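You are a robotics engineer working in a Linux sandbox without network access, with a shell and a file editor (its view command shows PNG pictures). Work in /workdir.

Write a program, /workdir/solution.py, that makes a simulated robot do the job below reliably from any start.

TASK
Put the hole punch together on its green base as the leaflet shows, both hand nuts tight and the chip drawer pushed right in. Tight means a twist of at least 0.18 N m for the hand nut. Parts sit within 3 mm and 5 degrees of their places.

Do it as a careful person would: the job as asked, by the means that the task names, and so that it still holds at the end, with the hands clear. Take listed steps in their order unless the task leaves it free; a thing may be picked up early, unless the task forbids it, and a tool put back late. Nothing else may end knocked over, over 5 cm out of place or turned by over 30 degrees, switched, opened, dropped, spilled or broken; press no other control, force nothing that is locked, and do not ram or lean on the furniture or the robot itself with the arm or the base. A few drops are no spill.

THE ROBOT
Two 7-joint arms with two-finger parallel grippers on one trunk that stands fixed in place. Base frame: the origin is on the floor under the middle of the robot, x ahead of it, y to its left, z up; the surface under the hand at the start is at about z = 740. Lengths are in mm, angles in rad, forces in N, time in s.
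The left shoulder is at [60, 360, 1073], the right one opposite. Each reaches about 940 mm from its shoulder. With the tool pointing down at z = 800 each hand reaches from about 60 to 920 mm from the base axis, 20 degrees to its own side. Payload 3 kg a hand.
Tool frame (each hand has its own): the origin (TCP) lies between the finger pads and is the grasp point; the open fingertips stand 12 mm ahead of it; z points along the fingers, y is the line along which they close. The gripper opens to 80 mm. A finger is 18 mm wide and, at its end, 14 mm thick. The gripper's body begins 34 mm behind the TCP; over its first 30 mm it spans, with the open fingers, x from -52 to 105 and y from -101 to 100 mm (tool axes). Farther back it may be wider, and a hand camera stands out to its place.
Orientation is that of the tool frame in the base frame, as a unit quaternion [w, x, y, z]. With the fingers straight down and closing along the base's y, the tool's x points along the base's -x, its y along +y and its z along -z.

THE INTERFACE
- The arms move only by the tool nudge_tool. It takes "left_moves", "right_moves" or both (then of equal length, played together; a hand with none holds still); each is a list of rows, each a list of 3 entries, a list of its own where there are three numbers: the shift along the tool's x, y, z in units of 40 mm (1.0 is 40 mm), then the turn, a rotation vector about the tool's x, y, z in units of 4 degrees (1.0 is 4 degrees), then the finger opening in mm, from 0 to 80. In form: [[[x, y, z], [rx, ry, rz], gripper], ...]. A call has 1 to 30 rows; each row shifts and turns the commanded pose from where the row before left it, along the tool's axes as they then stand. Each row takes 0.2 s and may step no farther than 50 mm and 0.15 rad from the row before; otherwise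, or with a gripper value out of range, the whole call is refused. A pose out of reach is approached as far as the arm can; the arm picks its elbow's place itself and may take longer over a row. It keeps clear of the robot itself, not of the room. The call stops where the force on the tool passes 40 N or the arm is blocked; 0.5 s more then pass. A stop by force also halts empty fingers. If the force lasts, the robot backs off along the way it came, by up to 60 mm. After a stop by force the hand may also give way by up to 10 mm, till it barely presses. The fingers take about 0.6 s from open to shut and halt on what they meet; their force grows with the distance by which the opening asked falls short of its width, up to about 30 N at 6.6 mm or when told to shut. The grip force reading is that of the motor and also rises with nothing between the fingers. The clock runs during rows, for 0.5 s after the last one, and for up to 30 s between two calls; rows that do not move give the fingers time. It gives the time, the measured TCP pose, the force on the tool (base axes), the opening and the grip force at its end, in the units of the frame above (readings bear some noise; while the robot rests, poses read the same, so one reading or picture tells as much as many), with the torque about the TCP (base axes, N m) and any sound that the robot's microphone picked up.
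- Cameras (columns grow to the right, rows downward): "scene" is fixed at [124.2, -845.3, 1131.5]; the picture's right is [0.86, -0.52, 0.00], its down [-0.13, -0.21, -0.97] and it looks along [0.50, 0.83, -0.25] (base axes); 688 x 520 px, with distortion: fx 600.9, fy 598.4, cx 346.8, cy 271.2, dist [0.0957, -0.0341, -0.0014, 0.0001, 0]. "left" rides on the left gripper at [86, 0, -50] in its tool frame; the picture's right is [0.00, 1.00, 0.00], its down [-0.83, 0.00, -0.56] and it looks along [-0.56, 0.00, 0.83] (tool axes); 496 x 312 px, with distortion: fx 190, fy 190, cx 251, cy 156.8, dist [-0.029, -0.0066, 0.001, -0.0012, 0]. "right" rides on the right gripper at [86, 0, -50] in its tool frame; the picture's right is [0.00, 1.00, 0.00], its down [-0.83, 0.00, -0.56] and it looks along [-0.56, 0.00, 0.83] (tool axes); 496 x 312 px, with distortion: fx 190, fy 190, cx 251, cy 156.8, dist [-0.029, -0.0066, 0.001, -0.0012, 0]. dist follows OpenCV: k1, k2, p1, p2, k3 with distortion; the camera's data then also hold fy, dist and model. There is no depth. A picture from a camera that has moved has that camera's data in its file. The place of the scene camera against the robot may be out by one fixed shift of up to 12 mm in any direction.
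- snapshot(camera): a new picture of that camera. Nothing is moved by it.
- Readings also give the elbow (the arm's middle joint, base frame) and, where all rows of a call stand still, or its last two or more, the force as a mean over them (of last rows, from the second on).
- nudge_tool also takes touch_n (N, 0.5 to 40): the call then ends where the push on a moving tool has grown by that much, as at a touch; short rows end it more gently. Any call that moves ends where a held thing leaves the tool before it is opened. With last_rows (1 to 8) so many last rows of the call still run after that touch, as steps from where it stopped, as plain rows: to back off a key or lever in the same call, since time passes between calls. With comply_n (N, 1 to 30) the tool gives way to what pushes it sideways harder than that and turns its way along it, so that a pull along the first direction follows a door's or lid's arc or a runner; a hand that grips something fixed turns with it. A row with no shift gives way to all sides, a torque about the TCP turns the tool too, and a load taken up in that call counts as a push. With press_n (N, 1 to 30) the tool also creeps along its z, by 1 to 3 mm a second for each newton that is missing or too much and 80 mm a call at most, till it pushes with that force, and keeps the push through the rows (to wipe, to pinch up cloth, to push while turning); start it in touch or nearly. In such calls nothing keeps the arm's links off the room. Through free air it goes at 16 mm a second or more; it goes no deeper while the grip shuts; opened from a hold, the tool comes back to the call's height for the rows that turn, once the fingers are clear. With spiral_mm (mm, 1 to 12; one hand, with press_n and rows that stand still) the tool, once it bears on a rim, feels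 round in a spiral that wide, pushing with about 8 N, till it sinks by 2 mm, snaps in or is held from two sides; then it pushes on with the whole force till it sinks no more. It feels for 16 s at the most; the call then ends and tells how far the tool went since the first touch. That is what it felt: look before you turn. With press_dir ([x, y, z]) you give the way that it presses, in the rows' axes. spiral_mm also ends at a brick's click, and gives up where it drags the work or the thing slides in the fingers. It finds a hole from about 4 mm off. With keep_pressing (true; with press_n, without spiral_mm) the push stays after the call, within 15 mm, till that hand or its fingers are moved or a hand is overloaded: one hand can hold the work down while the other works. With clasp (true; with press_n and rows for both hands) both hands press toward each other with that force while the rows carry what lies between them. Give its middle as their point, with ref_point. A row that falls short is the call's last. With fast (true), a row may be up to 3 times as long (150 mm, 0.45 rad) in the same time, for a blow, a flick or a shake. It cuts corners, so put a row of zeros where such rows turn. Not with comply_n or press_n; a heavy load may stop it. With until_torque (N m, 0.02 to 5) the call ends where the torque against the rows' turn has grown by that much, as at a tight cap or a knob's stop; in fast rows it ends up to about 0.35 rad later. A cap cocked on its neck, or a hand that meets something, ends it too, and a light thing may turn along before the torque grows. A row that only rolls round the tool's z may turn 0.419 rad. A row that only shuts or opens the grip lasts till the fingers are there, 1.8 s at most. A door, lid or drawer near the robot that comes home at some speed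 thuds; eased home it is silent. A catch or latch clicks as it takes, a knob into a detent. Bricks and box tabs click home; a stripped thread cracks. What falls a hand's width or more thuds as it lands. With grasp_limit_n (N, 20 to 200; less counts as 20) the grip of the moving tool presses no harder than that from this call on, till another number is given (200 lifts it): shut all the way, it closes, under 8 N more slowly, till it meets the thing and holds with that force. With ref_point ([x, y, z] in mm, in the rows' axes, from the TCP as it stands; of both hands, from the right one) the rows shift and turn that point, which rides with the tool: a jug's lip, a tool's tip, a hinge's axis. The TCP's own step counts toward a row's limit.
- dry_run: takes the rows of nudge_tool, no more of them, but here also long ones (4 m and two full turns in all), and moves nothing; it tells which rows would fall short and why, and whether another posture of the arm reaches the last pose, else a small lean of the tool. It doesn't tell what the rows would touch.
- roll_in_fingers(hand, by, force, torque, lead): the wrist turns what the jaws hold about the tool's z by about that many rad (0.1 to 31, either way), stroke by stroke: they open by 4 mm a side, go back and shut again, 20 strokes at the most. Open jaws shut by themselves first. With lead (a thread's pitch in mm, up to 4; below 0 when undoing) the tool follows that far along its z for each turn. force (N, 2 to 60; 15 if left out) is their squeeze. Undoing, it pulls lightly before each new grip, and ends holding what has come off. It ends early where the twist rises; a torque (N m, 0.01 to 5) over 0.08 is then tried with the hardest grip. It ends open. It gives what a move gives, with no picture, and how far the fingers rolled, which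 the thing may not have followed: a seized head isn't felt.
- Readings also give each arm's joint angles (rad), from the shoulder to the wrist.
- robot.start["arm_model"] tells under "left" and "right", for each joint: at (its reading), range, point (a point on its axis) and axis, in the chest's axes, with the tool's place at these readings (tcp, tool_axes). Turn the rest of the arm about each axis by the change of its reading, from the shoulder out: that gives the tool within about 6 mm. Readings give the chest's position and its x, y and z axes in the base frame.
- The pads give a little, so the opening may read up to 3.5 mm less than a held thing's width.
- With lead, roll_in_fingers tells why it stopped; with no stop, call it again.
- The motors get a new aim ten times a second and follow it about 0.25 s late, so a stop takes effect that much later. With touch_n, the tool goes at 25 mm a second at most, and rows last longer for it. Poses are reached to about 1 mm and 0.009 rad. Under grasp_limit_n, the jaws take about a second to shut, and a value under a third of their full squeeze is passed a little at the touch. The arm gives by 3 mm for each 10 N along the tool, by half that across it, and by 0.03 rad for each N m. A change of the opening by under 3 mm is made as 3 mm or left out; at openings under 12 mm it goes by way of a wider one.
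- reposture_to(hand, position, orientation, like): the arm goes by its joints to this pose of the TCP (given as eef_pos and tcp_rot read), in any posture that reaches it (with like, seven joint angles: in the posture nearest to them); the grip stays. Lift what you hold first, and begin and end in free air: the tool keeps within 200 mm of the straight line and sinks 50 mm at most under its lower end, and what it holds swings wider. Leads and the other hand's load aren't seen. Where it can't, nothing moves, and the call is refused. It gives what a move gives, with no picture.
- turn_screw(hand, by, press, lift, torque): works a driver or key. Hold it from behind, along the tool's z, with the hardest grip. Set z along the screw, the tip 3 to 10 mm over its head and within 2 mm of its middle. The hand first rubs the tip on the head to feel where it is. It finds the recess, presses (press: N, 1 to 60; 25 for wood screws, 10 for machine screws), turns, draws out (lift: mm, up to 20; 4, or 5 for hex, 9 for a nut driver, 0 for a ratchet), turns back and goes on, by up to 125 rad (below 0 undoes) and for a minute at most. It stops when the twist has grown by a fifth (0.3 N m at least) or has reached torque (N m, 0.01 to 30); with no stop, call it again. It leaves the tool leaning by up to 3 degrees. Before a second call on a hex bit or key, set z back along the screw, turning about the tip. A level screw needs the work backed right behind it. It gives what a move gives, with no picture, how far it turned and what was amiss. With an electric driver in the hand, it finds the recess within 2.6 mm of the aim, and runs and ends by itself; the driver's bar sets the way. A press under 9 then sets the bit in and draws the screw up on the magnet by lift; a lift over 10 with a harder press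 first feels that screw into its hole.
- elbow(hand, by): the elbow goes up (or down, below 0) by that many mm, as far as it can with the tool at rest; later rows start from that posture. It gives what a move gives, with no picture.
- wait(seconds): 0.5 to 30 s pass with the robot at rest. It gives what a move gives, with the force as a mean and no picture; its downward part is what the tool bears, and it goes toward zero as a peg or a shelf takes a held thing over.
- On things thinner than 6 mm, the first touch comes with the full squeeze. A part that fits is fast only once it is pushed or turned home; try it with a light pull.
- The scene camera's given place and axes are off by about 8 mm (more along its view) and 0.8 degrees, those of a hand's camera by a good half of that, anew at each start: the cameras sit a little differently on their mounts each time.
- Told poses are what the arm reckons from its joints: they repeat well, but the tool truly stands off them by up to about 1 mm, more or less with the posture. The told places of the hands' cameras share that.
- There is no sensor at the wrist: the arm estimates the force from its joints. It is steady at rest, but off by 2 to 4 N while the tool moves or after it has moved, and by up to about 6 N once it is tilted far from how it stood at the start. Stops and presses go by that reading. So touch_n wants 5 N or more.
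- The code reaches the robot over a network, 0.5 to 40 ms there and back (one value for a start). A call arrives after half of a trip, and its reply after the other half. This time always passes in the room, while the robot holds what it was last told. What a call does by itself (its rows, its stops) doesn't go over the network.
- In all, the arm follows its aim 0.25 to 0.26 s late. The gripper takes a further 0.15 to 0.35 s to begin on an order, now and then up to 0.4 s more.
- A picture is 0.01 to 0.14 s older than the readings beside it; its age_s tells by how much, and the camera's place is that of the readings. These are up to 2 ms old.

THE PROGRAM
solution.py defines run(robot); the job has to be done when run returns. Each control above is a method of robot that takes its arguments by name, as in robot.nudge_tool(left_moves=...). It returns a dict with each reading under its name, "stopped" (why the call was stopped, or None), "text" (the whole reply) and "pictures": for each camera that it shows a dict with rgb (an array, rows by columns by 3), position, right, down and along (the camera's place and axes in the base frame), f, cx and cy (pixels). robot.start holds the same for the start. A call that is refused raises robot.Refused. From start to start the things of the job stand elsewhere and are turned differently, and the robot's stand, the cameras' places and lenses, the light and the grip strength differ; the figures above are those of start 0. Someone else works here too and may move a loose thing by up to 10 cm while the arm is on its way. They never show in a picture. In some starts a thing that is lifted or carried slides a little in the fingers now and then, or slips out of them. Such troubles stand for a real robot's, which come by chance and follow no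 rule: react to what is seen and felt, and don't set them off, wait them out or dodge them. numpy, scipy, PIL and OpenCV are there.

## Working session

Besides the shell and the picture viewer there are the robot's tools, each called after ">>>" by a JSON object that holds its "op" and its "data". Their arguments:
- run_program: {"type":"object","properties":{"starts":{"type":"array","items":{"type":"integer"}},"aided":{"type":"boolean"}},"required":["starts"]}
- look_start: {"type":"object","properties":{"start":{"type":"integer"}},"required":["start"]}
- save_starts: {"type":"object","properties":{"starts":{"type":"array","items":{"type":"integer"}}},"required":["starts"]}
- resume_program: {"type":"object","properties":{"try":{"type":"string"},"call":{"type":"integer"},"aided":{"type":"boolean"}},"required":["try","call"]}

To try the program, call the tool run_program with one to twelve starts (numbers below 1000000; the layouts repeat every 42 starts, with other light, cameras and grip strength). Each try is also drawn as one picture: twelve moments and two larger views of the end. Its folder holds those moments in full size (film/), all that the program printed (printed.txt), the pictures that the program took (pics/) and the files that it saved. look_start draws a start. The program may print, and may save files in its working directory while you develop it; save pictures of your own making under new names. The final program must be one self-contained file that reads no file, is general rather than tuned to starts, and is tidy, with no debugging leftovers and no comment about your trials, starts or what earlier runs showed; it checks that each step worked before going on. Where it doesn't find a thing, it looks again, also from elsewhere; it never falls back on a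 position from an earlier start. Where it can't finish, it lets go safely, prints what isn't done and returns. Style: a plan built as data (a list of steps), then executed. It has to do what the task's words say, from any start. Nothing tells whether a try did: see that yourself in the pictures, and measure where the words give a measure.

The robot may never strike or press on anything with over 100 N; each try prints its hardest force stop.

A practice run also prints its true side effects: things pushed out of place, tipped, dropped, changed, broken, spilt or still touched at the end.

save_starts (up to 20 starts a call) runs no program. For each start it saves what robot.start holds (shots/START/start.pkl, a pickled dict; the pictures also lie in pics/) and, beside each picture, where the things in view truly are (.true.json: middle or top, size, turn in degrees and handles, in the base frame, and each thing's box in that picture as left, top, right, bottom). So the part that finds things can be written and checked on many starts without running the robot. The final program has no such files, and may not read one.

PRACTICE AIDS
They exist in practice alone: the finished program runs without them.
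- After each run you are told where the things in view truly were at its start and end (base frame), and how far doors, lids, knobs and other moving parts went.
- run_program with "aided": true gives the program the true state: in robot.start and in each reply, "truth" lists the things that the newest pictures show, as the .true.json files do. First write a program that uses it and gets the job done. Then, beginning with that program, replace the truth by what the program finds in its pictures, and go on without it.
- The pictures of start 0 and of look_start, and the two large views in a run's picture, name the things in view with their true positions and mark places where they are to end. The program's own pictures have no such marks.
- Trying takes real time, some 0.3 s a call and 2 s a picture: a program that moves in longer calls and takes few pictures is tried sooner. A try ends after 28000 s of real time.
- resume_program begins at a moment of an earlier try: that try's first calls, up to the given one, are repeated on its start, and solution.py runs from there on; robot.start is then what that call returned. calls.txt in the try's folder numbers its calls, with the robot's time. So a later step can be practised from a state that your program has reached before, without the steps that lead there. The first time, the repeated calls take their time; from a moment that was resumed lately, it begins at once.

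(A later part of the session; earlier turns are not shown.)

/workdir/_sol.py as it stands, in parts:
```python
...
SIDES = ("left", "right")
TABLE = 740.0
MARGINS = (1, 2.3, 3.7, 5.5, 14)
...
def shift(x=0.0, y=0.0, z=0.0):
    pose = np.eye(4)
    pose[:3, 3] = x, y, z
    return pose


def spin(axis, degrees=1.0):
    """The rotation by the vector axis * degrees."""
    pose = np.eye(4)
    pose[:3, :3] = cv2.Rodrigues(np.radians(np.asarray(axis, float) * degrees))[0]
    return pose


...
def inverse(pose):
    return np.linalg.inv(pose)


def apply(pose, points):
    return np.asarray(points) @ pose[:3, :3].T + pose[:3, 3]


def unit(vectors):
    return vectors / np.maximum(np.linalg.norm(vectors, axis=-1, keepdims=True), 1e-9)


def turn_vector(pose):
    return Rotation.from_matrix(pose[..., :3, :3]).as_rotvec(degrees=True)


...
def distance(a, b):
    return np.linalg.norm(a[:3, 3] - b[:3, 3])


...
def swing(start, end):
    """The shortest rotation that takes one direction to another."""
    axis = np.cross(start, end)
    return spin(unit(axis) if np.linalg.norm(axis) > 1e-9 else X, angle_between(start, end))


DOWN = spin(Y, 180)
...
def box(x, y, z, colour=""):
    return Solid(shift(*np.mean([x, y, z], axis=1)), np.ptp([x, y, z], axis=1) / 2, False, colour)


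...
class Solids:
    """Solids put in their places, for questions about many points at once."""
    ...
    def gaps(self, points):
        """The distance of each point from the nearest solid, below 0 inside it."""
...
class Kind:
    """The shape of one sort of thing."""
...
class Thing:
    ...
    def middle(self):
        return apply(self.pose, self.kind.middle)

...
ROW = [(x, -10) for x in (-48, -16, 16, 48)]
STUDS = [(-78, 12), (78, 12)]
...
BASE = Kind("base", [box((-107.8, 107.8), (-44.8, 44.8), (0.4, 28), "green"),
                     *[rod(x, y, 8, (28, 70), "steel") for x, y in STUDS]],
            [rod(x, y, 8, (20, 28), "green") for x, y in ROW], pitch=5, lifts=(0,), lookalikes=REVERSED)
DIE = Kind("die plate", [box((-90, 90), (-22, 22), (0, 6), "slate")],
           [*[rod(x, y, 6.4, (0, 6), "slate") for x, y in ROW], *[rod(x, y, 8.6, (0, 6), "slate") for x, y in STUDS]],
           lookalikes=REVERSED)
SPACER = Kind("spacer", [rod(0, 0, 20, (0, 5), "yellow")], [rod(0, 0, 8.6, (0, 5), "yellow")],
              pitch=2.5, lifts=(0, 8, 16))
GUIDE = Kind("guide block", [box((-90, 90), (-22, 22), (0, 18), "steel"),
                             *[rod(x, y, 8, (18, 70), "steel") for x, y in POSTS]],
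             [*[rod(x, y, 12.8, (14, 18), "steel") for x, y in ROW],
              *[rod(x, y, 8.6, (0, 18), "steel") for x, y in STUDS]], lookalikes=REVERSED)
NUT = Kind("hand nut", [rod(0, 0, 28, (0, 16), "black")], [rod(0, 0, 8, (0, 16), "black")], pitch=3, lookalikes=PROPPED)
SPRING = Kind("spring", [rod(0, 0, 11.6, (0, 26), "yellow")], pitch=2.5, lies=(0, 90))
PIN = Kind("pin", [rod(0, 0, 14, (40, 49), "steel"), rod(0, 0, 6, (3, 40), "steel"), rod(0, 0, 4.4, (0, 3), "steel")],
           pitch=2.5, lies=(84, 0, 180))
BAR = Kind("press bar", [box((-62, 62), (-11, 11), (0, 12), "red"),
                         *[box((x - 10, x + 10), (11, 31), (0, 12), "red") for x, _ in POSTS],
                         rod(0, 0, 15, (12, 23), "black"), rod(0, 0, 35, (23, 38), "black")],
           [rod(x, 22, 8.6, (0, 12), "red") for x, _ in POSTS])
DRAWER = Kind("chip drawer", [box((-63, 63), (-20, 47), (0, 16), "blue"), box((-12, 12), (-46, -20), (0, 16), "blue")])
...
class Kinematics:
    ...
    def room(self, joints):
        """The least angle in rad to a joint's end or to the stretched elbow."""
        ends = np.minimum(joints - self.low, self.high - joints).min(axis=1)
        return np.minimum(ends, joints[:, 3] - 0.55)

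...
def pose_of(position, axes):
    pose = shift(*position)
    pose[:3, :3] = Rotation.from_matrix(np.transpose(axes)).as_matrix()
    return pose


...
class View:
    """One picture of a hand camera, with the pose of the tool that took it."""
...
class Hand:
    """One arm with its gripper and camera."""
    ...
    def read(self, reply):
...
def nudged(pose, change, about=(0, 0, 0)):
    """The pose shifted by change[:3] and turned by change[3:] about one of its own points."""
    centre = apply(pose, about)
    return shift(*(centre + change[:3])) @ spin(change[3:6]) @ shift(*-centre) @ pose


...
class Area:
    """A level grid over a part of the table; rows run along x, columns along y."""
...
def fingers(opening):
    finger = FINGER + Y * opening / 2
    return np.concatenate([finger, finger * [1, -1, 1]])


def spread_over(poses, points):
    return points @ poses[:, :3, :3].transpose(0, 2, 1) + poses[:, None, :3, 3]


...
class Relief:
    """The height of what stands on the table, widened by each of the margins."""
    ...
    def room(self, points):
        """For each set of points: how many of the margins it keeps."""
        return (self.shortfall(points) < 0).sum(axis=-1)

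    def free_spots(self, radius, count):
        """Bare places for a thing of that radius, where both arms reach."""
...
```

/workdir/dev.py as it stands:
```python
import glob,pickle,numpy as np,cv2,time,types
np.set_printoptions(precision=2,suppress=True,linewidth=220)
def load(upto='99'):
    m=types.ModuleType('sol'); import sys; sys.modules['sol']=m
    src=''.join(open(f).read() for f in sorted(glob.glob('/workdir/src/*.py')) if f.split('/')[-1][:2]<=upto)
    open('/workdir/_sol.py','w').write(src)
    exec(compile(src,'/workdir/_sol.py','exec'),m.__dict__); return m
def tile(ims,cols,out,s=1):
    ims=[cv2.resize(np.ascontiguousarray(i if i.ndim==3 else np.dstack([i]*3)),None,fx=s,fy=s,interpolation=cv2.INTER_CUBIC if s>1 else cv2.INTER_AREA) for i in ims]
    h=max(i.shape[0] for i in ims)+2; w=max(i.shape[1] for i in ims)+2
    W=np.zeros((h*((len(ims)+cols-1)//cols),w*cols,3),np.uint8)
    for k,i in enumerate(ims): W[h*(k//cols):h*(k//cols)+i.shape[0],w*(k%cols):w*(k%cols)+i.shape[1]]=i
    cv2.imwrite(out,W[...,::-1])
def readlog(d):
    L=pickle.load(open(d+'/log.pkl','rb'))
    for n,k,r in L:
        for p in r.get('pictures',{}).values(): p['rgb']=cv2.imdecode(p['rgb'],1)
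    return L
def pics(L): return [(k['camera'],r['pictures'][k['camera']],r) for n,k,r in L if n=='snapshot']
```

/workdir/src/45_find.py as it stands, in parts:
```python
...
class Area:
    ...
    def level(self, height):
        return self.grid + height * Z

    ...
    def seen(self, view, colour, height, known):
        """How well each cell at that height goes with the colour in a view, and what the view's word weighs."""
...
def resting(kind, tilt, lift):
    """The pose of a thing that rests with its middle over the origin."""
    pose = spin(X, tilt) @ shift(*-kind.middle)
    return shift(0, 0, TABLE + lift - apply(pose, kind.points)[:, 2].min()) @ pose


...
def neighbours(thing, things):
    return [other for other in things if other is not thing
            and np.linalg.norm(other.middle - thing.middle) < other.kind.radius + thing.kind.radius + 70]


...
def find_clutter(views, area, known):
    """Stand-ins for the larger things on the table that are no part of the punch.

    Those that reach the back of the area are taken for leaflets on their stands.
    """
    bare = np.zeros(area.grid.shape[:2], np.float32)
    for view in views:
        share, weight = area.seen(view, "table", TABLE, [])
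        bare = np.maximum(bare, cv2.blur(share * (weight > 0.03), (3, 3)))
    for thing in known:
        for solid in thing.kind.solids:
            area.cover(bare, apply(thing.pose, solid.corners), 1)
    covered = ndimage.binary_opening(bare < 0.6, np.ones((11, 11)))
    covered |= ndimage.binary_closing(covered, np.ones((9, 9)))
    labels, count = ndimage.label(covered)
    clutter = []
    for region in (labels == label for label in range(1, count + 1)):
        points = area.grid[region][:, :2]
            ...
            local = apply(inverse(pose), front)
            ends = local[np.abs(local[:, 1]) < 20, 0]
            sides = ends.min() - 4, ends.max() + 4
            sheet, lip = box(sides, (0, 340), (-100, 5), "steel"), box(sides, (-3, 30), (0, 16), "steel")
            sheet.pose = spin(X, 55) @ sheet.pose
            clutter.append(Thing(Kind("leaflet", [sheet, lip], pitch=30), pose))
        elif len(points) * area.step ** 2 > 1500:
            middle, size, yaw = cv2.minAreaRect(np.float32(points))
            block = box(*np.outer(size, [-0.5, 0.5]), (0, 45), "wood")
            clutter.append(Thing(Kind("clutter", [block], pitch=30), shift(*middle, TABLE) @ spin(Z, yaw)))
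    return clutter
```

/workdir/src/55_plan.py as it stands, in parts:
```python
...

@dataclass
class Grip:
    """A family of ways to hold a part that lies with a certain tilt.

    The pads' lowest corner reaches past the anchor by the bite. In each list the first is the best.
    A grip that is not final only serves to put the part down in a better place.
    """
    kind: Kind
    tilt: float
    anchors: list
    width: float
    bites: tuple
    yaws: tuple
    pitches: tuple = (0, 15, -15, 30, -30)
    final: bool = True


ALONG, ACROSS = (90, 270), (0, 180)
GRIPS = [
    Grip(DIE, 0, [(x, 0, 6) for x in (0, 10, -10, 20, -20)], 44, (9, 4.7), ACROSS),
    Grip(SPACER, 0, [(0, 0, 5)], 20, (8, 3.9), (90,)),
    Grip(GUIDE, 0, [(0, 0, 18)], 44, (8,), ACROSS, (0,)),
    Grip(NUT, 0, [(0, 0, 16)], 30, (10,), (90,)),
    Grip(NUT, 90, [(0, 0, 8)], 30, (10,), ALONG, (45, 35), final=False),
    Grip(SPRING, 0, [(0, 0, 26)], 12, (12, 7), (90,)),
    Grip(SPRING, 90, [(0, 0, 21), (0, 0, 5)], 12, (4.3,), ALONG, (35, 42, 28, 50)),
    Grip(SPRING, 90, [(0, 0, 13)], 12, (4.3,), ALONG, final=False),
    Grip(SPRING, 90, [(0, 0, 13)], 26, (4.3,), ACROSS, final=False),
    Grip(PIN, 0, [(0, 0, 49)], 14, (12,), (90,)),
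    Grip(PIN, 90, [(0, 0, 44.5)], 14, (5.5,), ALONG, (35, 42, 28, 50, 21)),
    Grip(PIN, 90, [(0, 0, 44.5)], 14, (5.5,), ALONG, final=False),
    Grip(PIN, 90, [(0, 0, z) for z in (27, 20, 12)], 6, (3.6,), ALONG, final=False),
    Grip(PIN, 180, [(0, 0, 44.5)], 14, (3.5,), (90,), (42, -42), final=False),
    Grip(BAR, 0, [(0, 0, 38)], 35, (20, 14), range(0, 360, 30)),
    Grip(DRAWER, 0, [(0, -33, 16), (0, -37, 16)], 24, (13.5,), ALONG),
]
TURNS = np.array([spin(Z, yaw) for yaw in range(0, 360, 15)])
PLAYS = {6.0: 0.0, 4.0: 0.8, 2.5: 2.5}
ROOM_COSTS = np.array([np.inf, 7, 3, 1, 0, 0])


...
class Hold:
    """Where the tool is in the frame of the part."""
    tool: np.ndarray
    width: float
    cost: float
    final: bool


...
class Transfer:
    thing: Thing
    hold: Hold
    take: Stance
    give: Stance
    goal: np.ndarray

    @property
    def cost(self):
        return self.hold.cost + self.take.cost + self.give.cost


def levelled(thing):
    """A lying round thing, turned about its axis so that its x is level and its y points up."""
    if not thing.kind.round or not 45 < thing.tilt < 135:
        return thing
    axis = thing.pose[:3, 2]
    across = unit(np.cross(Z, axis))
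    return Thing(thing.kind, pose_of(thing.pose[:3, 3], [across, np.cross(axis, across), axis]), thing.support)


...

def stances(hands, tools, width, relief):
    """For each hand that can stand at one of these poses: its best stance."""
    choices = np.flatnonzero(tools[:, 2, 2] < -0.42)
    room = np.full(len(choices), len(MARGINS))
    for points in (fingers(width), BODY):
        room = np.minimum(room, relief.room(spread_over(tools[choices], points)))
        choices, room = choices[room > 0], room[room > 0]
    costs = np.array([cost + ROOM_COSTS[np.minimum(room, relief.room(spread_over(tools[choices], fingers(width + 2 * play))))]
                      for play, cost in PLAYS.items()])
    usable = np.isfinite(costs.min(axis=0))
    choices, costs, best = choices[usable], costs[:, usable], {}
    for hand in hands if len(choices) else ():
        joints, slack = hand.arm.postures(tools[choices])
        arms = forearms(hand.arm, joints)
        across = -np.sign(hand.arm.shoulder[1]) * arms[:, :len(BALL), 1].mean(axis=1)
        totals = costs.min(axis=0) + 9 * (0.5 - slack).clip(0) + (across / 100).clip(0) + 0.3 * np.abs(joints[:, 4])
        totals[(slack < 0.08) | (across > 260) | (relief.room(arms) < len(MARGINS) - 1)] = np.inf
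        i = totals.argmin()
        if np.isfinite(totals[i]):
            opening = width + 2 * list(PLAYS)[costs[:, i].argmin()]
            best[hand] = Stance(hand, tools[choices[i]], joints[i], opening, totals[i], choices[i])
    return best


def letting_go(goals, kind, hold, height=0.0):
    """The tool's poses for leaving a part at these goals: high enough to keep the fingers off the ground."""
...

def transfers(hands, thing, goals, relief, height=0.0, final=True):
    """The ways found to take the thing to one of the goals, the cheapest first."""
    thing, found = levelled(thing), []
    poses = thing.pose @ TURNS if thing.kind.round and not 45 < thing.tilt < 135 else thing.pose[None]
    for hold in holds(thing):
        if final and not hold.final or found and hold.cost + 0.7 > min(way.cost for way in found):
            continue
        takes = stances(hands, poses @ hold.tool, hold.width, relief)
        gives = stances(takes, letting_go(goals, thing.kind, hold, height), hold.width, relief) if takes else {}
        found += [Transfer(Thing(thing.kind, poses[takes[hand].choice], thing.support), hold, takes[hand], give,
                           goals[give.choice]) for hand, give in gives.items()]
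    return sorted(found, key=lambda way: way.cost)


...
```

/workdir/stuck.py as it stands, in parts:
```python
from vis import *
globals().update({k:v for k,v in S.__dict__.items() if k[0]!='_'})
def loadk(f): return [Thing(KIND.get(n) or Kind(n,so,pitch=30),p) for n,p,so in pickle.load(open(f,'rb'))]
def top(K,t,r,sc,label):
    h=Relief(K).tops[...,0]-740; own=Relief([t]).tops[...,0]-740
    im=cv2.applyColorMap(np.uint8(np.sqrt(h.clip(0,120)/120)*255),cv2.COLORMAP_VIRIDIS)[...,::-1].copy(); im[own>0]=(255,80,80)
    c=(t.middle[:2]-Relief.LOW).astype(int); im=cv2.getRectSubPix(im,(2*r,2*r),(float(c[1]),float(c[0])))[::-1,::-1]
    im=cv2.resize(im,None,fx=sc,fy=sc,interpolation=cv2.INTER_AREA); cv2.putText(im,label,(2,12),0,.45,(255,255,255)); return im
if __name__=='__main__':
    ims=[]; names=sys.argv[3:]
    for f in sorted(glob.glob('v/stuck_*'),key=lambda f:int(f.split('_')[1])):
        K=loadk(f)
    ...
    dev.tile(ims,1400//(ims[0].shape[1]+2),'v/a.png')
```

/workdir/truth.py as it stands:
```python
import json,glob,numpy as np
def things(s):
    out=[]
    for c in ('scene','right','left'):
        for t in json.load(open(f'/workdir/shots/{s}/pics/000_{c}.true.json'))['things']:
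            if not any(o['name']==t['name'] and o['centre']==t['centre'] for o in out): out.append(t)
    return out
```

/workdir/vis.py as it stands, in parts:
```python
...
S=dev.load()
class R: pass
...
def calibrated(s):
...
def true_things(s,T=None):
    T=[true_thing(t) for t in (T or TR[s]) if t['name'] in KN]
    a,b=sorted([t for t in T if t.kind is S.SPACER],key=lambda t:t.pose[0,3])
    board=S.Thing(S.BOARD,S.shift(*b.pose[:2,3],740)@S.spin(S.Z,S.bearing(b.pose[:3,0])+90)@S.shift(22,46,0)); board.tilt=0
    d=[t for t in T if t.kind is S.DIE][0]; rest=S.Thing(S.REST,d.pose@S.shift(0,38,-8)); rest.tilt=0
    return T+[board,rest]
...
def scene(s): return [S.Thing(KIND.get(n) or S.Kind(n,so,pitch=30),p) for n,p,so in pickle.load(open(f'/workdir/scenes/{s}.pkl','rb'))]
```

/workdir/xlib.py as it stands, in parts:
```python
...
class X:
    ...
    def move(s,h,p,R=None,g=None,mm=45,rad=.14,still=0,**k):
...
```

View /workdir/v/a.png

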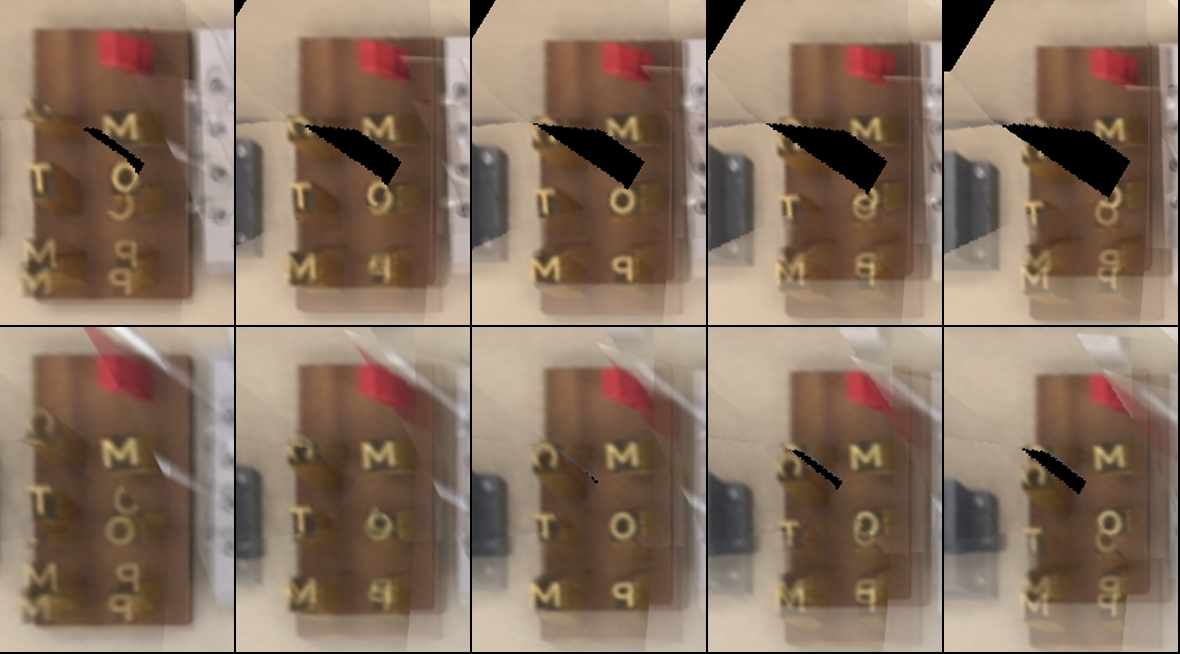

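```bash
cd /workdir; export OMP_NUM_THREADS=1 OPENBLAS_NUM_THREADS=1; python - <<'E'
p='src/45_find.py'; s=open(p).read()
s=s.replace('''            block = box(*np.outer(size, [-0.5, 0.5]), (0, 45), "wood")
            clutter.append(Thing(Kind("clutter", [block], pitch=30), shift(*middle, TABLE) @ spin(Z, yaw)))
''','''            tiers = [box(*np.outer(np.maximum(np.array(size) - inset, 10), [-0.5, 0.5]), (0, height), "wood")
                     for inset, height in ((6, 8), (44, 33))]
            clutter.append(Thing(Kind("tray", tiers, pitch=30), shift(*middle, TABLE) @ spin(Z, yaw)))
''')
s=s.replace('''    Those that reach the back of the area are taken for leaflets on their stands.
''','''    Those that reach the back of the area are taken for leaflets on their stands, the others for loaded trays.
''')
s=s.replace('''    bare = np.zeros(area.grid.shape[:2], np.float32)
    for view in views:
        share, weight = area.seen(view, "table", TABLE, [])
        bare = np.maximum(bare, cv2.blur(share * (weight > 0.03), (3, 3)))
''','''    bare = np.zeros(area.grid.shape[:2], np.float32)
    for view in views:
        share, weight = area.seen(view, "table", TABLE, [])
        bare = np.maximum(bare, cv2.blur(share * (weight > 0.03), (3, 3)))
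''')
open(p,'w').write(s)

p='src/55_plan.py'; s=open(p).read()
a=s.index('@dataclass\nclass Grip'); b=s.index('TURNS = ')
s=s[:a]+'''@dataclass
class Grip:
    """A family of ways to hold a part that lies with a certain tilt.

    The pads' lowest corner reaches past the anchor by the bite. In each list the first is the best.
    Its use is to "fit" the part, to "lift" it to a better place only, or to "drag" it a little way.
    """
    kind: Kind
    tilt: float
    use: str
    anchors: list
    width: float
    bites: tuple
    yaws: tuple
    pitches: tuple = (0, 15, -15, 30, -30)
    cost: float = 0.0


ALONG, ACROSS, ASKEW = (90, 270), (0, 180), (60, 120, 240, 300)
GRIPS = [
    Grip(DIE, 0, "fit", [(x, 0, 6) for x in (0, 10, -10, 20, -20)], 44, (9, 4.7), ACROSS),
    Grip(DIE, 0, "drag", [(x, 0, 6) for x in (40, -40, 70, -70, 80, -80)], 44, (9, 4.7), ACROSS, (0, 15, -15)),
    Grip(SPACER, 0, "fit", [(0, 0, 5)], 20, (8, 3.9), (90,)),
    Grip(GUIDE, 0, "fit", [(0, 0, 18)], 44, (8, 6), ACROSS, (0,)),
    Grip(GUIDE, 0, "drag", [(x, 0, 18) for x in (75, -75)], 44, (8, 6), ACROSS, (0,)),
    Grip(NUT, 0, "fit", [(0, 0, 16)], 30, (10, 6, 3.5), (90,)),
    Grip(NUT, 90, "lift", [(0, 0, 8)], 30, (10,), ALONG, (45, 35)),
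    Grip(SPRING, 0, "fit", [(0, 0, 26)], 12, (12, 7), (90,)),
    Grip(SPRING, 0, "lift", [(0, y, 26) for y in (5.5, -5.5)], 12, (14, 7), (90,), cost=1),
    Grip(SPRING, 90, "fit", [(0, 0, 21), (0, 0, 5)], 12, (4.3, 3), ALONG, (35, 42, 28, 50)),
    Grip(SPRING, 90, "lift", [(0, 0, 13)], 12, (4.3, 3), ALONG),
    Grip(SPRING, 90, "lift", [(x, 0, 13) for x in (0, 5, -5)], 26, (4.3, 3), ACROSS, (0,), cost=1),
    Grip(PIN, 0, "fit", [(0, 0, 49)], 14, (12, 7), (90,)),
    Grip(PIN, 90, "fit", [(0, 0, 44.5)], 14, (5.5, 4), ALONG, (35, 42, 28, 50, 21)),
    Grip(PIN, 90, "lift", [(0, 0, z) for z in (44.5, 40, 50)], 14, (5.5, 4, 2), ALONG),
    Grip(PIN, 90, "lift", [(0, 0, z) for z in (27, 20, 12)], 6, (3.6, 2.3, 1.2), ALONG, cost=1),
    Grip(PIN, 90, "lift", [(0, 0, 44.5)], 17, (5.5, 4), ASKEW, (0,), cost=2),
    Grip(PIN, 90, "lift", [(x, 0, 24.5) for x in (0, 5, -5)], 50, (4.2, 3), ACROSS, (0,), cost=3),
    Grip(PIN, 180, "lift", [(0, 0, 44.5)], 14, (3.5,), (90,), (42, -42)),
    Grip(BAR, 0, "fit", [(0, 0, 38)], 35, (20, 14), range(0, 360, 30)),
    Grip(DRAWER, 0, "fit", [(0, -33, 16), (0, -37, 16)], 24, (13.5,), ALONG),
]
'''+s[b:]
s=s.replace('''    cost: float
    final: bool
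''','''    cost: float
    use: str
''')
a=s.index('def levelled'); b=s.index('def stances')
s=s[:a]+'''def squared(thing):
    """The thing stood straight if it nearly is; a lying round thing is rolled until its x is level."""
    axis, pose = thing.pose[:3, 2], thing.pose
    if thing.tilt < 5:
        pose = nudged(pose, np.r_[0, 0, 0, turn_vector(swing(axis, Z))], thing.kind.middle)
    elif thing.kind.round and 45 < thing.tilt < 135:
        across = unit(np.cross(Z, axis))
        pose = pose_of(pose[:3, 3], [across, np.cross(axis, across), axis])
    return Thing(thing.kind, pose, thing.support)


def holds(thing, uses):
    tilt = 90 * round(thing.tilt / 90)
    upward = spin(X, -thing.tilt if tilt == 90 else tilt)
    own, found = Solids([(np.eye(4), thing.kind.solids)]), []
    for grip in (grip for grip in GRIPS if grip.kind is thing.kind and grip.tilt == tilt and grip.use in uses):
        for anchor, bite, yaw, pitch in itertools.product(grip.anchors, grip.bites, grip.yaws, grip.pitches):
            corner = 12 * np.cos(np.radians(pitch)) + 9.5 * abs(np.sin(np.radians(pitch)))
            tool = shift(*anchor) @ upward @ spin(Z, yaw) @ shift(z=corner - bite) @ spin(Y, pitch) @ DOWN
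            cost = grip.anchors.index(anchor) / 2 + 2 * grip.bites.index(bite) + abs(pitch - grip.pitches[0]) / 12
            if own.gaps(apply(tool, fingers(grip.width + 6))).min() > 1:
                found.append(Hold(tool, grip.width, grip.cost + cost, grip.use))
    return sorted(found, key=lambda hold: hold.cost)


'''+s[b:]
a=s.index('def transfers')
s=s[:a]+'''def transfer(hands, thing, goals, relief, uses, height=0.0):
    """The cheapest way to take the thing to one of the goals, if there is any."""
    thing, best = squared(thing), None
    poses = thing.pose @ TURNS if thing.kind.round and not 45 < thing.tilt < 135 else thing.pose[None]
    for hold in holds(thing, uses) if len(goals) else ():
        if hold.cost + 0.7 > cost_of(best):
            break
        takes = stances(hands, poses @ hold.tool, hold.width, relief)
        gives = stances(takes, letting_go(goals, thing.kind, hold, height), hold.width, relief) if takes else {}
        ways = [Transfer(Thing(thing.kind, poses[takes[hand].choice]), hold, takes[hand], give, goals[give.choice])
                for hand, give in gives.items()]
        best = min([best, *ways], key=cost_of)
    return best


def cost_of(way):
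    return way.hold.cost + way.take.cost + way.give.cost if way else 99.0


def likes_of(kind, seat):
    """The poses at which a part fills a seat."""
    flipped = [seat @ shift(z=26) @ spin(X, 180) @ TURNS] if kind is SPRING else []
    return np.concatenate([seat @ TURNS, *flipped]) if kind.round else seat[None]


def lift_aside(hands, thing, relief, onward):
    """A transfer to a free spot and its cost together with that of going onward from there."""
    rest = resting(thing.kind, thing.kind.lies[0], 0)
    rests = likes_of(thing.kind, rest) if thing.kind.round and not thing.kind.lies[0] else TURNS[::2] @ rest
    best = np.inf, None
    for spot in relief.free_spots(thing.kind.radius, 5):
        goals = shift(*spot) @ rests
        goals = goals[relief.room(spread_over(goals, thing.kind.points) + Z) == len(MARGINS)]
        for _ in range(3):
            way = transfer(hands, thing, goals, relief, ("fit", "lift"))
            if way is None:
                break
            later = onward(Thing(thing.kind, way.goal))
            best = min(best, (cost_of(way) + later, way), key=lambda pair: pair[0])
            if later < 3.5:
                return best
            goals = goals[np.abs(turn_vector(goals @ inverse(way.goal))).max(axis=1) > 50]
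        if best[1] is None and len(goals):
            break
    return best


def drag_aside(hands, thing, relief, onward):
    """A short level shift of the thing and its cost together with that of going onward from there."""
    best = np.inf, None
    for x, y in ((0, 25), (0, -25), (0, 45), (0, -45), (60, 0), (-60, 0)):
        way_there = np.array([thing.pose @ shift(x * share, y * share) for share in (0.3, 0.65, 1)])
        if relief.room(spread_over(way_there, thing.kind.points) + 3 * Z).min() > 0:
            way = transfer(hands, thing, way_there[-1:], relief, ("drag",))
            if way:
                best = min(best, (cost_of(way) + onward(Thing(thing.kind, way.goal)) + 3, way), key=lambda pair: pair[0])
    return best
'''
s=s.replace('''    goal: np.ndarray

    @property
    def cost(self):
        return self.hold.cost + self.take.cost + self.give.cost
''','''    goal: np.ndarray
''')
open(p,'w').write(s)
E
cat > src/60_steps.py <<'E'


# ---------------------------------------------------------------- the leaflet

@dataclass
class Step:
    """One step of the plan. Seats are places in the frame of the base.

    A part comes in along 'way', lined up with the part 'on'. It first meets that part 'mouth' short of
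    its seat, where it must be within 'play' of its line, and is let go 'release' short of its seat.
    """
    words: str
    action: str
    kind: Kind = None
    seats: tuple = ()
    on: Kind = BASE
    mouth: float = 0.0
    release: float = 0.0
    play: float = 0.6
    way: tuple = (0, 0, -1)


PLAN = [
    Step("lay the die plate over the studs", "fit", DIE, [(0, 0, 28)], mouth=42),
    Step("drop a spacer on each stud", "fit", SPACER, [(x, y, 34) for x, y in STUDS], mouth=36),
    Step("move parts away that the punch would shut in", "make_room"),
    Step("set the guide block on the spacers", "fit", GUIDE, [(0, 0, 39)], mouth=31),
    Step("start a hand nut on each stud", "fit", NUT, [(x, y, 57) for x, y in STUDS], mouth=13, release=7),
    Step("turn both hand nuts tight", "tighten"),
    Step("stand a spring in each counterbore", "fit", SPRING, [(x, y, 53) for x, y in ROW], GUIDE, mouth=4, play=0.35),
    Step("drop a pin through each spring", "fit", PIN, [(x, y, 39) for x, y in ROW], GUIDE, mouth=40, release=17, play=0.8),
    Step("slip the press bar over the posts", "fit", BAR, [(0, -10, 88)], GUIDE, mouth=21),
    Step("start the chip drawer in its slot", "fit", DRAWER, [(0, -22, 1)], mouth=70, release=30, play=0.8, way=(0, 1, 0)),
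    Step("push the chip drawer right in", "push_home"),
]
FITTING = {step.kind: step for step in PLAN if step.kind}


class Unfinished(Exception):
    """The job cannot go on."""


class Bench:
    """What stands on the table, and the choice of the next thing to move."""

    def __init__(self, hands):
        self.hands, self.base = hands, None
        self.things, self.seated = [], []

    def loose(self, *kinds):
        return [thing for thing in self.things if thing.kind in (kinds or FITTING) and thing not in self.seated]

    def without(self, *things):
        return [thing for thing in self.things if thing not in things]

    def seats(self, step):
        return [self.base.pose @ shift(*seat) for seat in step.seats]

    def free_seats(self, step):
        taken = [thing.pose for thing in self.seated if thing.kind is step.kind]
        return [seat for seat in self.seats(step) if all(distance(seat, pose) > 14 + step.release for pose in taken)]

    def fitting(self, thing, relief):
        """The best way to put the thing straight into a free seat."""
        step = FITTING[thing.kind]
        back = -step.release * self.base.pose[:3, :3] @ step.way
        goals = np.concatenate([shift(*back[:2]) @ likes_of(step.kind, seat) for seat in self.free_seats(step)])
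        return transfer(self.hands, thing, goals, relief, ("fit",), back[2])

    def at_its_turn(self, thing):
        """The relief as it will be when the thing is to be fitted."""
        earlier = list(itertools.takewhile(lambda kind: kind is not thing.kind, FITTING))
        built = [Thing(kind, seat) for kind in earlier for seat in self.free_seats(FITTING[kind])]
        return Relief(self.without(*self.loose(*earlier, thing.kind)) + built)

    def moving_aside(self, thing, others):
        """The best way to bring the thing to a place from which it can be fitted, and the cost of it all."""
        relief, later = Relief(others), self.at_its_turn(thing)

        def onward(moved):
            return cost_of(self.fitting(moved, later))

        best = lift_aside(self.hands, thing, relief, onward)
        return best if best[0] < 20 else min(best, drag_aside(self.hands, thing, relief, onward), key=lambda pair: pair[0])

    def next_move(self, step):
        """A loose part of this step, or one that is in its way; how to move it; and whether that fits it."""
        parts = self.loose(step.kind)
        options = [(cost_of(way), part, way, True) for part in parts
                   if (way := self.fitting(part, Relief(self.without(part))))]
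        if not options or min(option[0] for option in options) > 8:
            for part in parts:
                cost, way = self.moving_aside(part, self.without(part))
                options.append((cost + 3, part, way, False))
                for other in neighbours(part, self.loose()):
                    freed = cost_of(self.fitting(part, Relief(self.without(part, other))))
                    freed = min(freed, self.moving_aside(part, self.without(part, other))[0] + 3) if cost > 99 else freed
                    if freed + 4 < min(option[0] for option in options):
                        cost_aside, way = self.moving_aside(other, self.without(other))
                        options.append((freed + cost_aside + 3, other, way, False))
        options = [option for option in options if option[2]]
        return min(options, key=lambda option: option[0])[1:] if options else None

    def early_move(self, part):
        """A way to move the part aside now, if it would be hard to take once the punch has grown."""
        later = cost_of(self.fitting(part, self.at_its_turn(part)))
        cost, way = self.moving_aside(part, self.without(part)) if later > 6 else (0, None)
        return way if cost + 3 < later else None
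E
cat > pl.py <<'E'
from vis import *
globals().update({k:v for k,v in S.__dict__.items() if k[0]!='_'})
def one(s):
    L=dev.readlog(glob.glob(f'runs/*_start{4200+s}')[0]); r=R(); r.start=L[0][2]; B=Bench([Hand(r,k) for k in SIDES])
    B.things=scene(s); B.base=b=B.things[0]; out=[]; t0=time.time()
    for t in B.things:
        if t.kind.name=='clutter': t.kind=Kind('tray',[box(*np.outer(np.maximum(t.kind.solids[0].half[:2]*2-i,10),[-.5,.5]),(0,h)) for i,h in ((6,8),(44,33))],pitch=30)
    def do(t,w,fits,tag=''):
        B.things.remove(t); B.things.append(Thing(t.kind,w.goal))
        if fits: B.seated.append(B.things[-1]); B.things[-1].pose=min(B.seats(FITTING[t.kind]),key=lambda x:np.linalg.norm((x-w.goal)[:2,3]))
        if not fits or cost_of(w)>6: out.append('%s%s%s(%.0f+%.0f+%.0f)'%(tag,'' if fits else '%s%d '%(w.hold.use[0].upper(),w.hold.width),t.kind.name[:3],w.hold.cost,w.take.cost,w.give.cost))
    for step in PLAN:
        if step.action=='make_room':
            for t in B.loose(NUT,SPRING,PIN,BAR,DRAWER):
                w=B.early_move(t)
                if w: do(t,w,False,'e')
        for tries in range(12 if step.kind else 0):
            if not B.free_seats(step) or not B.loose(step.kind): break
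            m=B.next_move(step)
            if m: do(*m); continue
            t=B.loose(step.kind)[0]; B.things.remove(t)
            pickle.dump(([(k.kind.name,k.pose,k.kind.solids) for k in [t]+B.things]),open(f'v/stuck_{s}_{len(out)}.pkl','wb'))
            out.append('STUCK %s %s'%(t.kind.name,np.round(apply(inverse(b.pose),t.middle)))); B.things.append(Thing(t.kind,B.free_seats(step)[0])); B.seated.append(B.things[-1])
    print(s,'%.0fs'%(time.time()-t0),*out,sep='; ',flush=True)
if __name__=='__main__':
    from multiprocessing import Pool
    cv2.setNumThreads(1)
    Pool(2).map(one,[int(a) for a in sys.argv[1:]] or range(42),1)
E
python - <<'E'
p='/workdir/src/60_steps.py'; s=open(p).read()
s=s.replace('''        taken = [thing.pose for thing in self.seated if thing.kind is step.kind]
        return [seat for seat in self.seats(step) if all(distance(seat, pose) > 14 + step.release for pose in taken)]
''','''        taken = [thing.pose for thing in self.seated if thing.kind is step.kind]
        return [seat for seat in self.seats(step) if all(abs((inverse(seat) @ pose)[0, 3]) > 10 for pose in taken)]
''')
open(p,'w').write(s)
E
rm -f v/stuck*; timeout 570 python pl.py > pl.txt; sort -n pl.txt
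```

```text
0; 16s; eL14 pin(1+2+0); spr(3+0+3); STUCK pin [-13.  56.   5.]
1; 22s; D44 die(1+0+0); eL6 pin(1+0+0); eL17 pin(4+5+0); pin(0+3+4)
2; 19s; eL12 spr(1+0+0); eL17 pin(2+1+0); F14 pin(0+0+0); STUCK pin [-50. 116.   6.]
3; 19s; eF24 chi(0+0+0); eL12 spr(1+3+0); eF14 pin(0+0+0); F14 pin(0+0+0)
4; 23s; D44 die(4+4+0); die(3+4+0); pin(0+4+2)
5; 32s; eL12 spr(3+3+0); eL6 pin(3+0+0); eL50 pin(3+1+0); F12 spr(0+1+0); pin(3+2+1)
6; 16s; eL50 pin(3+0+0); eL14 pin(0+7+1); F35 pre(0+0+0); STUCK pin [97. 63.  5.]
7; 40s; D44 gui(0+0+0); eF24 chi(0+0+0); eL14 pin(0+0+0); spr(1+3+4); L17 pin(2+0+0)
8; 21s; D44 die(2+0+0); eL14 pin(1+2+0); L14 pin(0+0+0)
9; 17s; eL12 spr(3+1+0); eL14 pin(0+0+0); eF14 pin(0+0+0); F35 pre(0+3+0); STUCK pin [-120.   -0.    5.]
10; 16s; eL14 pin(0+0+0); F35 pre(1+0+0); STUCK pin [119.   6.   5.]
11; 16s; D44 die(2+0+0); eL17 pin(2+0+0); eL14 pin(0+0+0); F14 pin(0+0+0)
12; 13s; eL12 spr(1+0+0); eL14 pin(4+11+0); eL14 pin(0+0+0); eL17 pin(4+6+0); pin(0+3+4)
13; 16s; D44 gui(0+0+0); eL12 spr(4+7+0); eL14 pin(0+1+0)
14; 12s; eL12 spr(2+1+0); eL12 spr(1+1+0); STUCK pin [-95. 112.   5.]
15; 12s; eL12 spr(2+1+0); eL50 pin(4+3+0); spr(2+1+3)
16; 20s; D44 gui(0+0+0); eF14 pin(0+0+0); eL14 pin(0+0+0); eF14 pin(2+2+0); F12 spr(1+1+0); pin(3+2+3)
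17; 34s; eF14 pin(0+0+0); eL14 pin(0+0+0); eL6 pin(3+0+0); L12 spr(2+0+0); pin(1+0+6)
18; 22s; F44 gui(0+0+0); eL6 pin(2+1+1); eL50 pin(3+0+0); L14 pin(0+0+0)
19; 46s; F44 gui(0+0+0); eF14 pin(1+2+0); eL17 pin(2+3+0); eL14 pin(0+0+0); L12 spr(3+0+0)
20; 21s; eL50 pin(4+0+0); F35 pre(0+0+0); STUCK pin [-88.  55.   5.]
21; 29s; F44 gui(0+0+1); eL12 spr(4+2+0); eL17 pin(2+0+0); L14 pin(0+0+0)
22; 14s; eL6 pin(1+0+1); eL6 pin(2+1+0)
23; 16s; L17 pin(2+4+0)
24; 21s; D44 die(2+0+0); pin(2+6+1)
25; 15s; spr(1+2+6); F14 pin(0+0+0)
26; 47s; D44 gui(0+0+0); D44 gui(0+0+0); D44 gui(0+0+0); D44 gui(0+0+0); D44 gui(0+0+0); D44 gui(0+0+0); D44 gui(0+0+0); D44 gui(0+0+0); D44 gui(0+0+0); D44 gui(0+0+0); D44 gui(0+0+0); D44 gui(0+0+0); eF14 pin(1+1+0); eF14 pin(0+0+0)
27; 26s; die(3+4+0); eF14 pin(0+0+0); F35 pre(0+0+0); F35 pre(0+0+0); F35 pre(0+0+0); F35 pre(0+0+0); F35 pre(0+0+0); F35 pre(0+0+0); F35 pre(0+0+0); F35 pre(0+0+0); F35 pre(0+0+0)
28; 32s; eL12 spr(1+0+0); eL6 pin(1+0+0); F12 spr(2+1+0); L14 pin(1+1+0)
29; 13s; eL50 pin(3+0+0); F35 pre(0+0+0); STUCK pin [119.  62.   7.]
30; 22s; F44 gui(0+0+1); eL6 pin(1+0+0); spr(1+0+5); L14 pin(0+0+0)
31; 26s; die(3+7+1); eL17 pin(2+0+0); eL6 pin(2+4+0); eL50 pin(3+0+1); L14 pin(0+0+0); L14 pin(0+0+0)
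32; 17s; eL50 pin(3+0+0); eL14 pin(0+1+1); pin(1+2+4)
33; 18s; eL14 pin(0+0+0); spr(2+2+7); pin(0+1+6)
34; 19s; eF14 pin(0+0+0); eL14 pin(0+1+0); eF14 pin(0+1+0); D44 gui(0+1+1); spr(3+3+1); F35 pre(0+0+0); STUCK spring [164.  13.   5.]; L14 pin(0+0+0)
35; 11s; eF14 pin(1+0+0); gui(2+7+0)
36; 37s; eL6 pin(2+0+0); eL14 pin(0+0+0); eL14 pin(5+10+0); L12 spr(2+0+0)
37; 17s; eL6 pin(1+0+0); eL14 pin(0+0+0)
38; 21s; F44 gui(0+0+0); eL50 pin(3+0+0); eL14 pin(0+0+0); STUCK pin [125.  17.   5.]
39; 27s; D44 gui(0+0+0); eL50 pin(4+8+0)
40; 37s; eL6 pin(1+2+0); spr(2+3+3)
41; 13s; eF14 pin(0+0+0); F35 pre(0+0+0); STUCK spring [75. 50. 12.]; STUCK pin [111. 133.   7.]; STUCK pin [-51.  53.   5.]
```

```bash
cd /workdir; export OMP_NUM_THREADS=1 OPENBLAS_NUM_THREADS=1; cat > t.py <<'E'
from vis import *
globals().update({k:v for k,v in S.__dict__.items() if k[0]!='_'})
for s in range(0,42,4):
    H,V,L,b=calibrated(s); A=Area([150,-200],[560,200],5.)
    V+= [View(p,H[c]) for c,p in L[0][2]['pictures'].items() if c in H]
    sw=np.array([A.seen(v,'table',740,[]) for v in V]); bare=(sw[:,0]*(sw[:,1]>.02)).max(0).mean(1); seen=(sw[:,1]>.02).any(0).mean(1)
    print(s,b.pose[:2,3].round(),'bare from',A.grid[np.argmax(bare>.7),0,0],'seen from',A.grid[np.argmax(seen>.7),0,0],'min part x',min(t.middle[0] for t in true_things(s)).round())
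E
python t.py; python stuck.py 110 .9 pin spring
```

```text
Traceback (most recent call last):
  File "/workdir/t.py", line 7, in <module>
    print(s,b.pose[:2,3].round(),'bare from',A.grid[np.argmax(bare>.7),0,0],'seen from',A.grid[np.argmax(seen>.7),0,0],'min part x',min(t.middle[0] for t in true_things(s)).round())
                                                                                                                                                             ~~~~~~~~~~~^^^
  File "/workdir/vis.py", line 44, in true_things
    T=[true_thing(t) for t in (T or TR[s]) if t['name'] in KN]
       ~~~~~~~~~~^^^
  File "/workdir/vis.py", line 42, in true_thing
    th=S.Thing(k,S.shift(*t['centre'])@R@S.shift(*-k.middle)); th.tilt=t['tilt']; return th
                                                               ^^^^^^^
AttributeError: property 'tilt' of 'Thing' object has no setter
```

View /workdir/v/a.png

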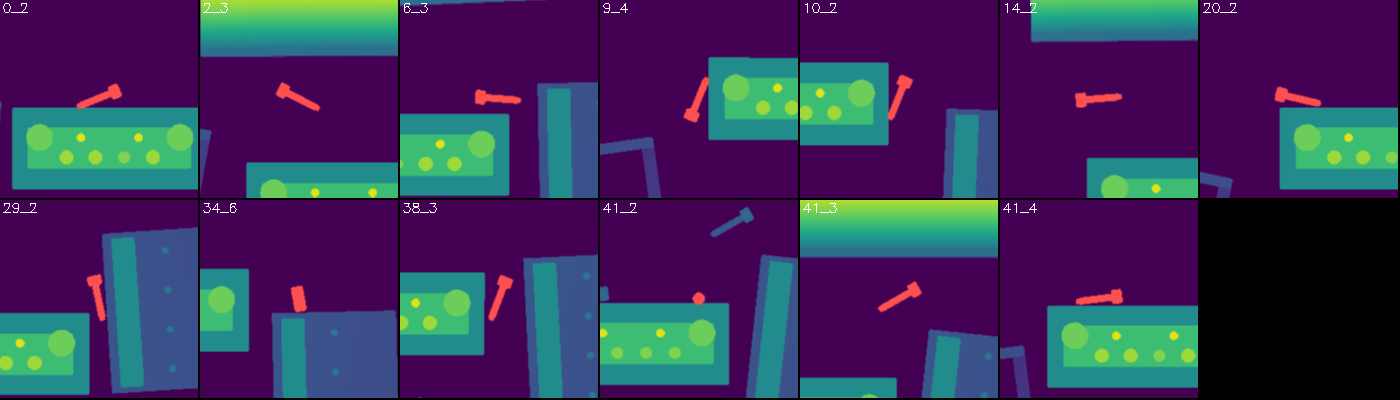

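```bash
cd /workdir; export OMP_NUM_THREADS=1 OPENBLAS_NUM_THREADS=1; sed -i 's/; th.tilt=t\[.tilt.\]; return th/; return th/; s/; board.tilt=0//; s/; rest.tilt=0//' vis.py; python t.py
```

```text
0 [681. 100.] bare from 330.0 seen from 330.0 min part x 437.0
4 [730. -50.] bare from 310.0 seen from 280.0 min part x 486.0
8 [630.  50.] bare from 265.0 seen from 265.0 min part x 452.0
12 [680.  -1.] bare from 320.0 seen from 320.0 min part x 521.0
16 [580.  99.] bare from 210.0 seen from 210.0 min part x 443.0
20 [680. 100.] bare from 320.0 seen from 320.0 min part x 475.0
24 [580. 149.] bare from 210.0 seen from 205.0 min part x 341.0
28 [630.  50.] bare from 260.0 seen from 260.0 min part x 422.0
32 [580. 149.] bare from 220.0 seen from 220.0 min part x 370.0
36 [681.  50.] bare from 320.0 seen from 320.0 min part x 528.0
40 [681. 100.] bare from 315.0 seen from 300.0 min part x 475.0
```

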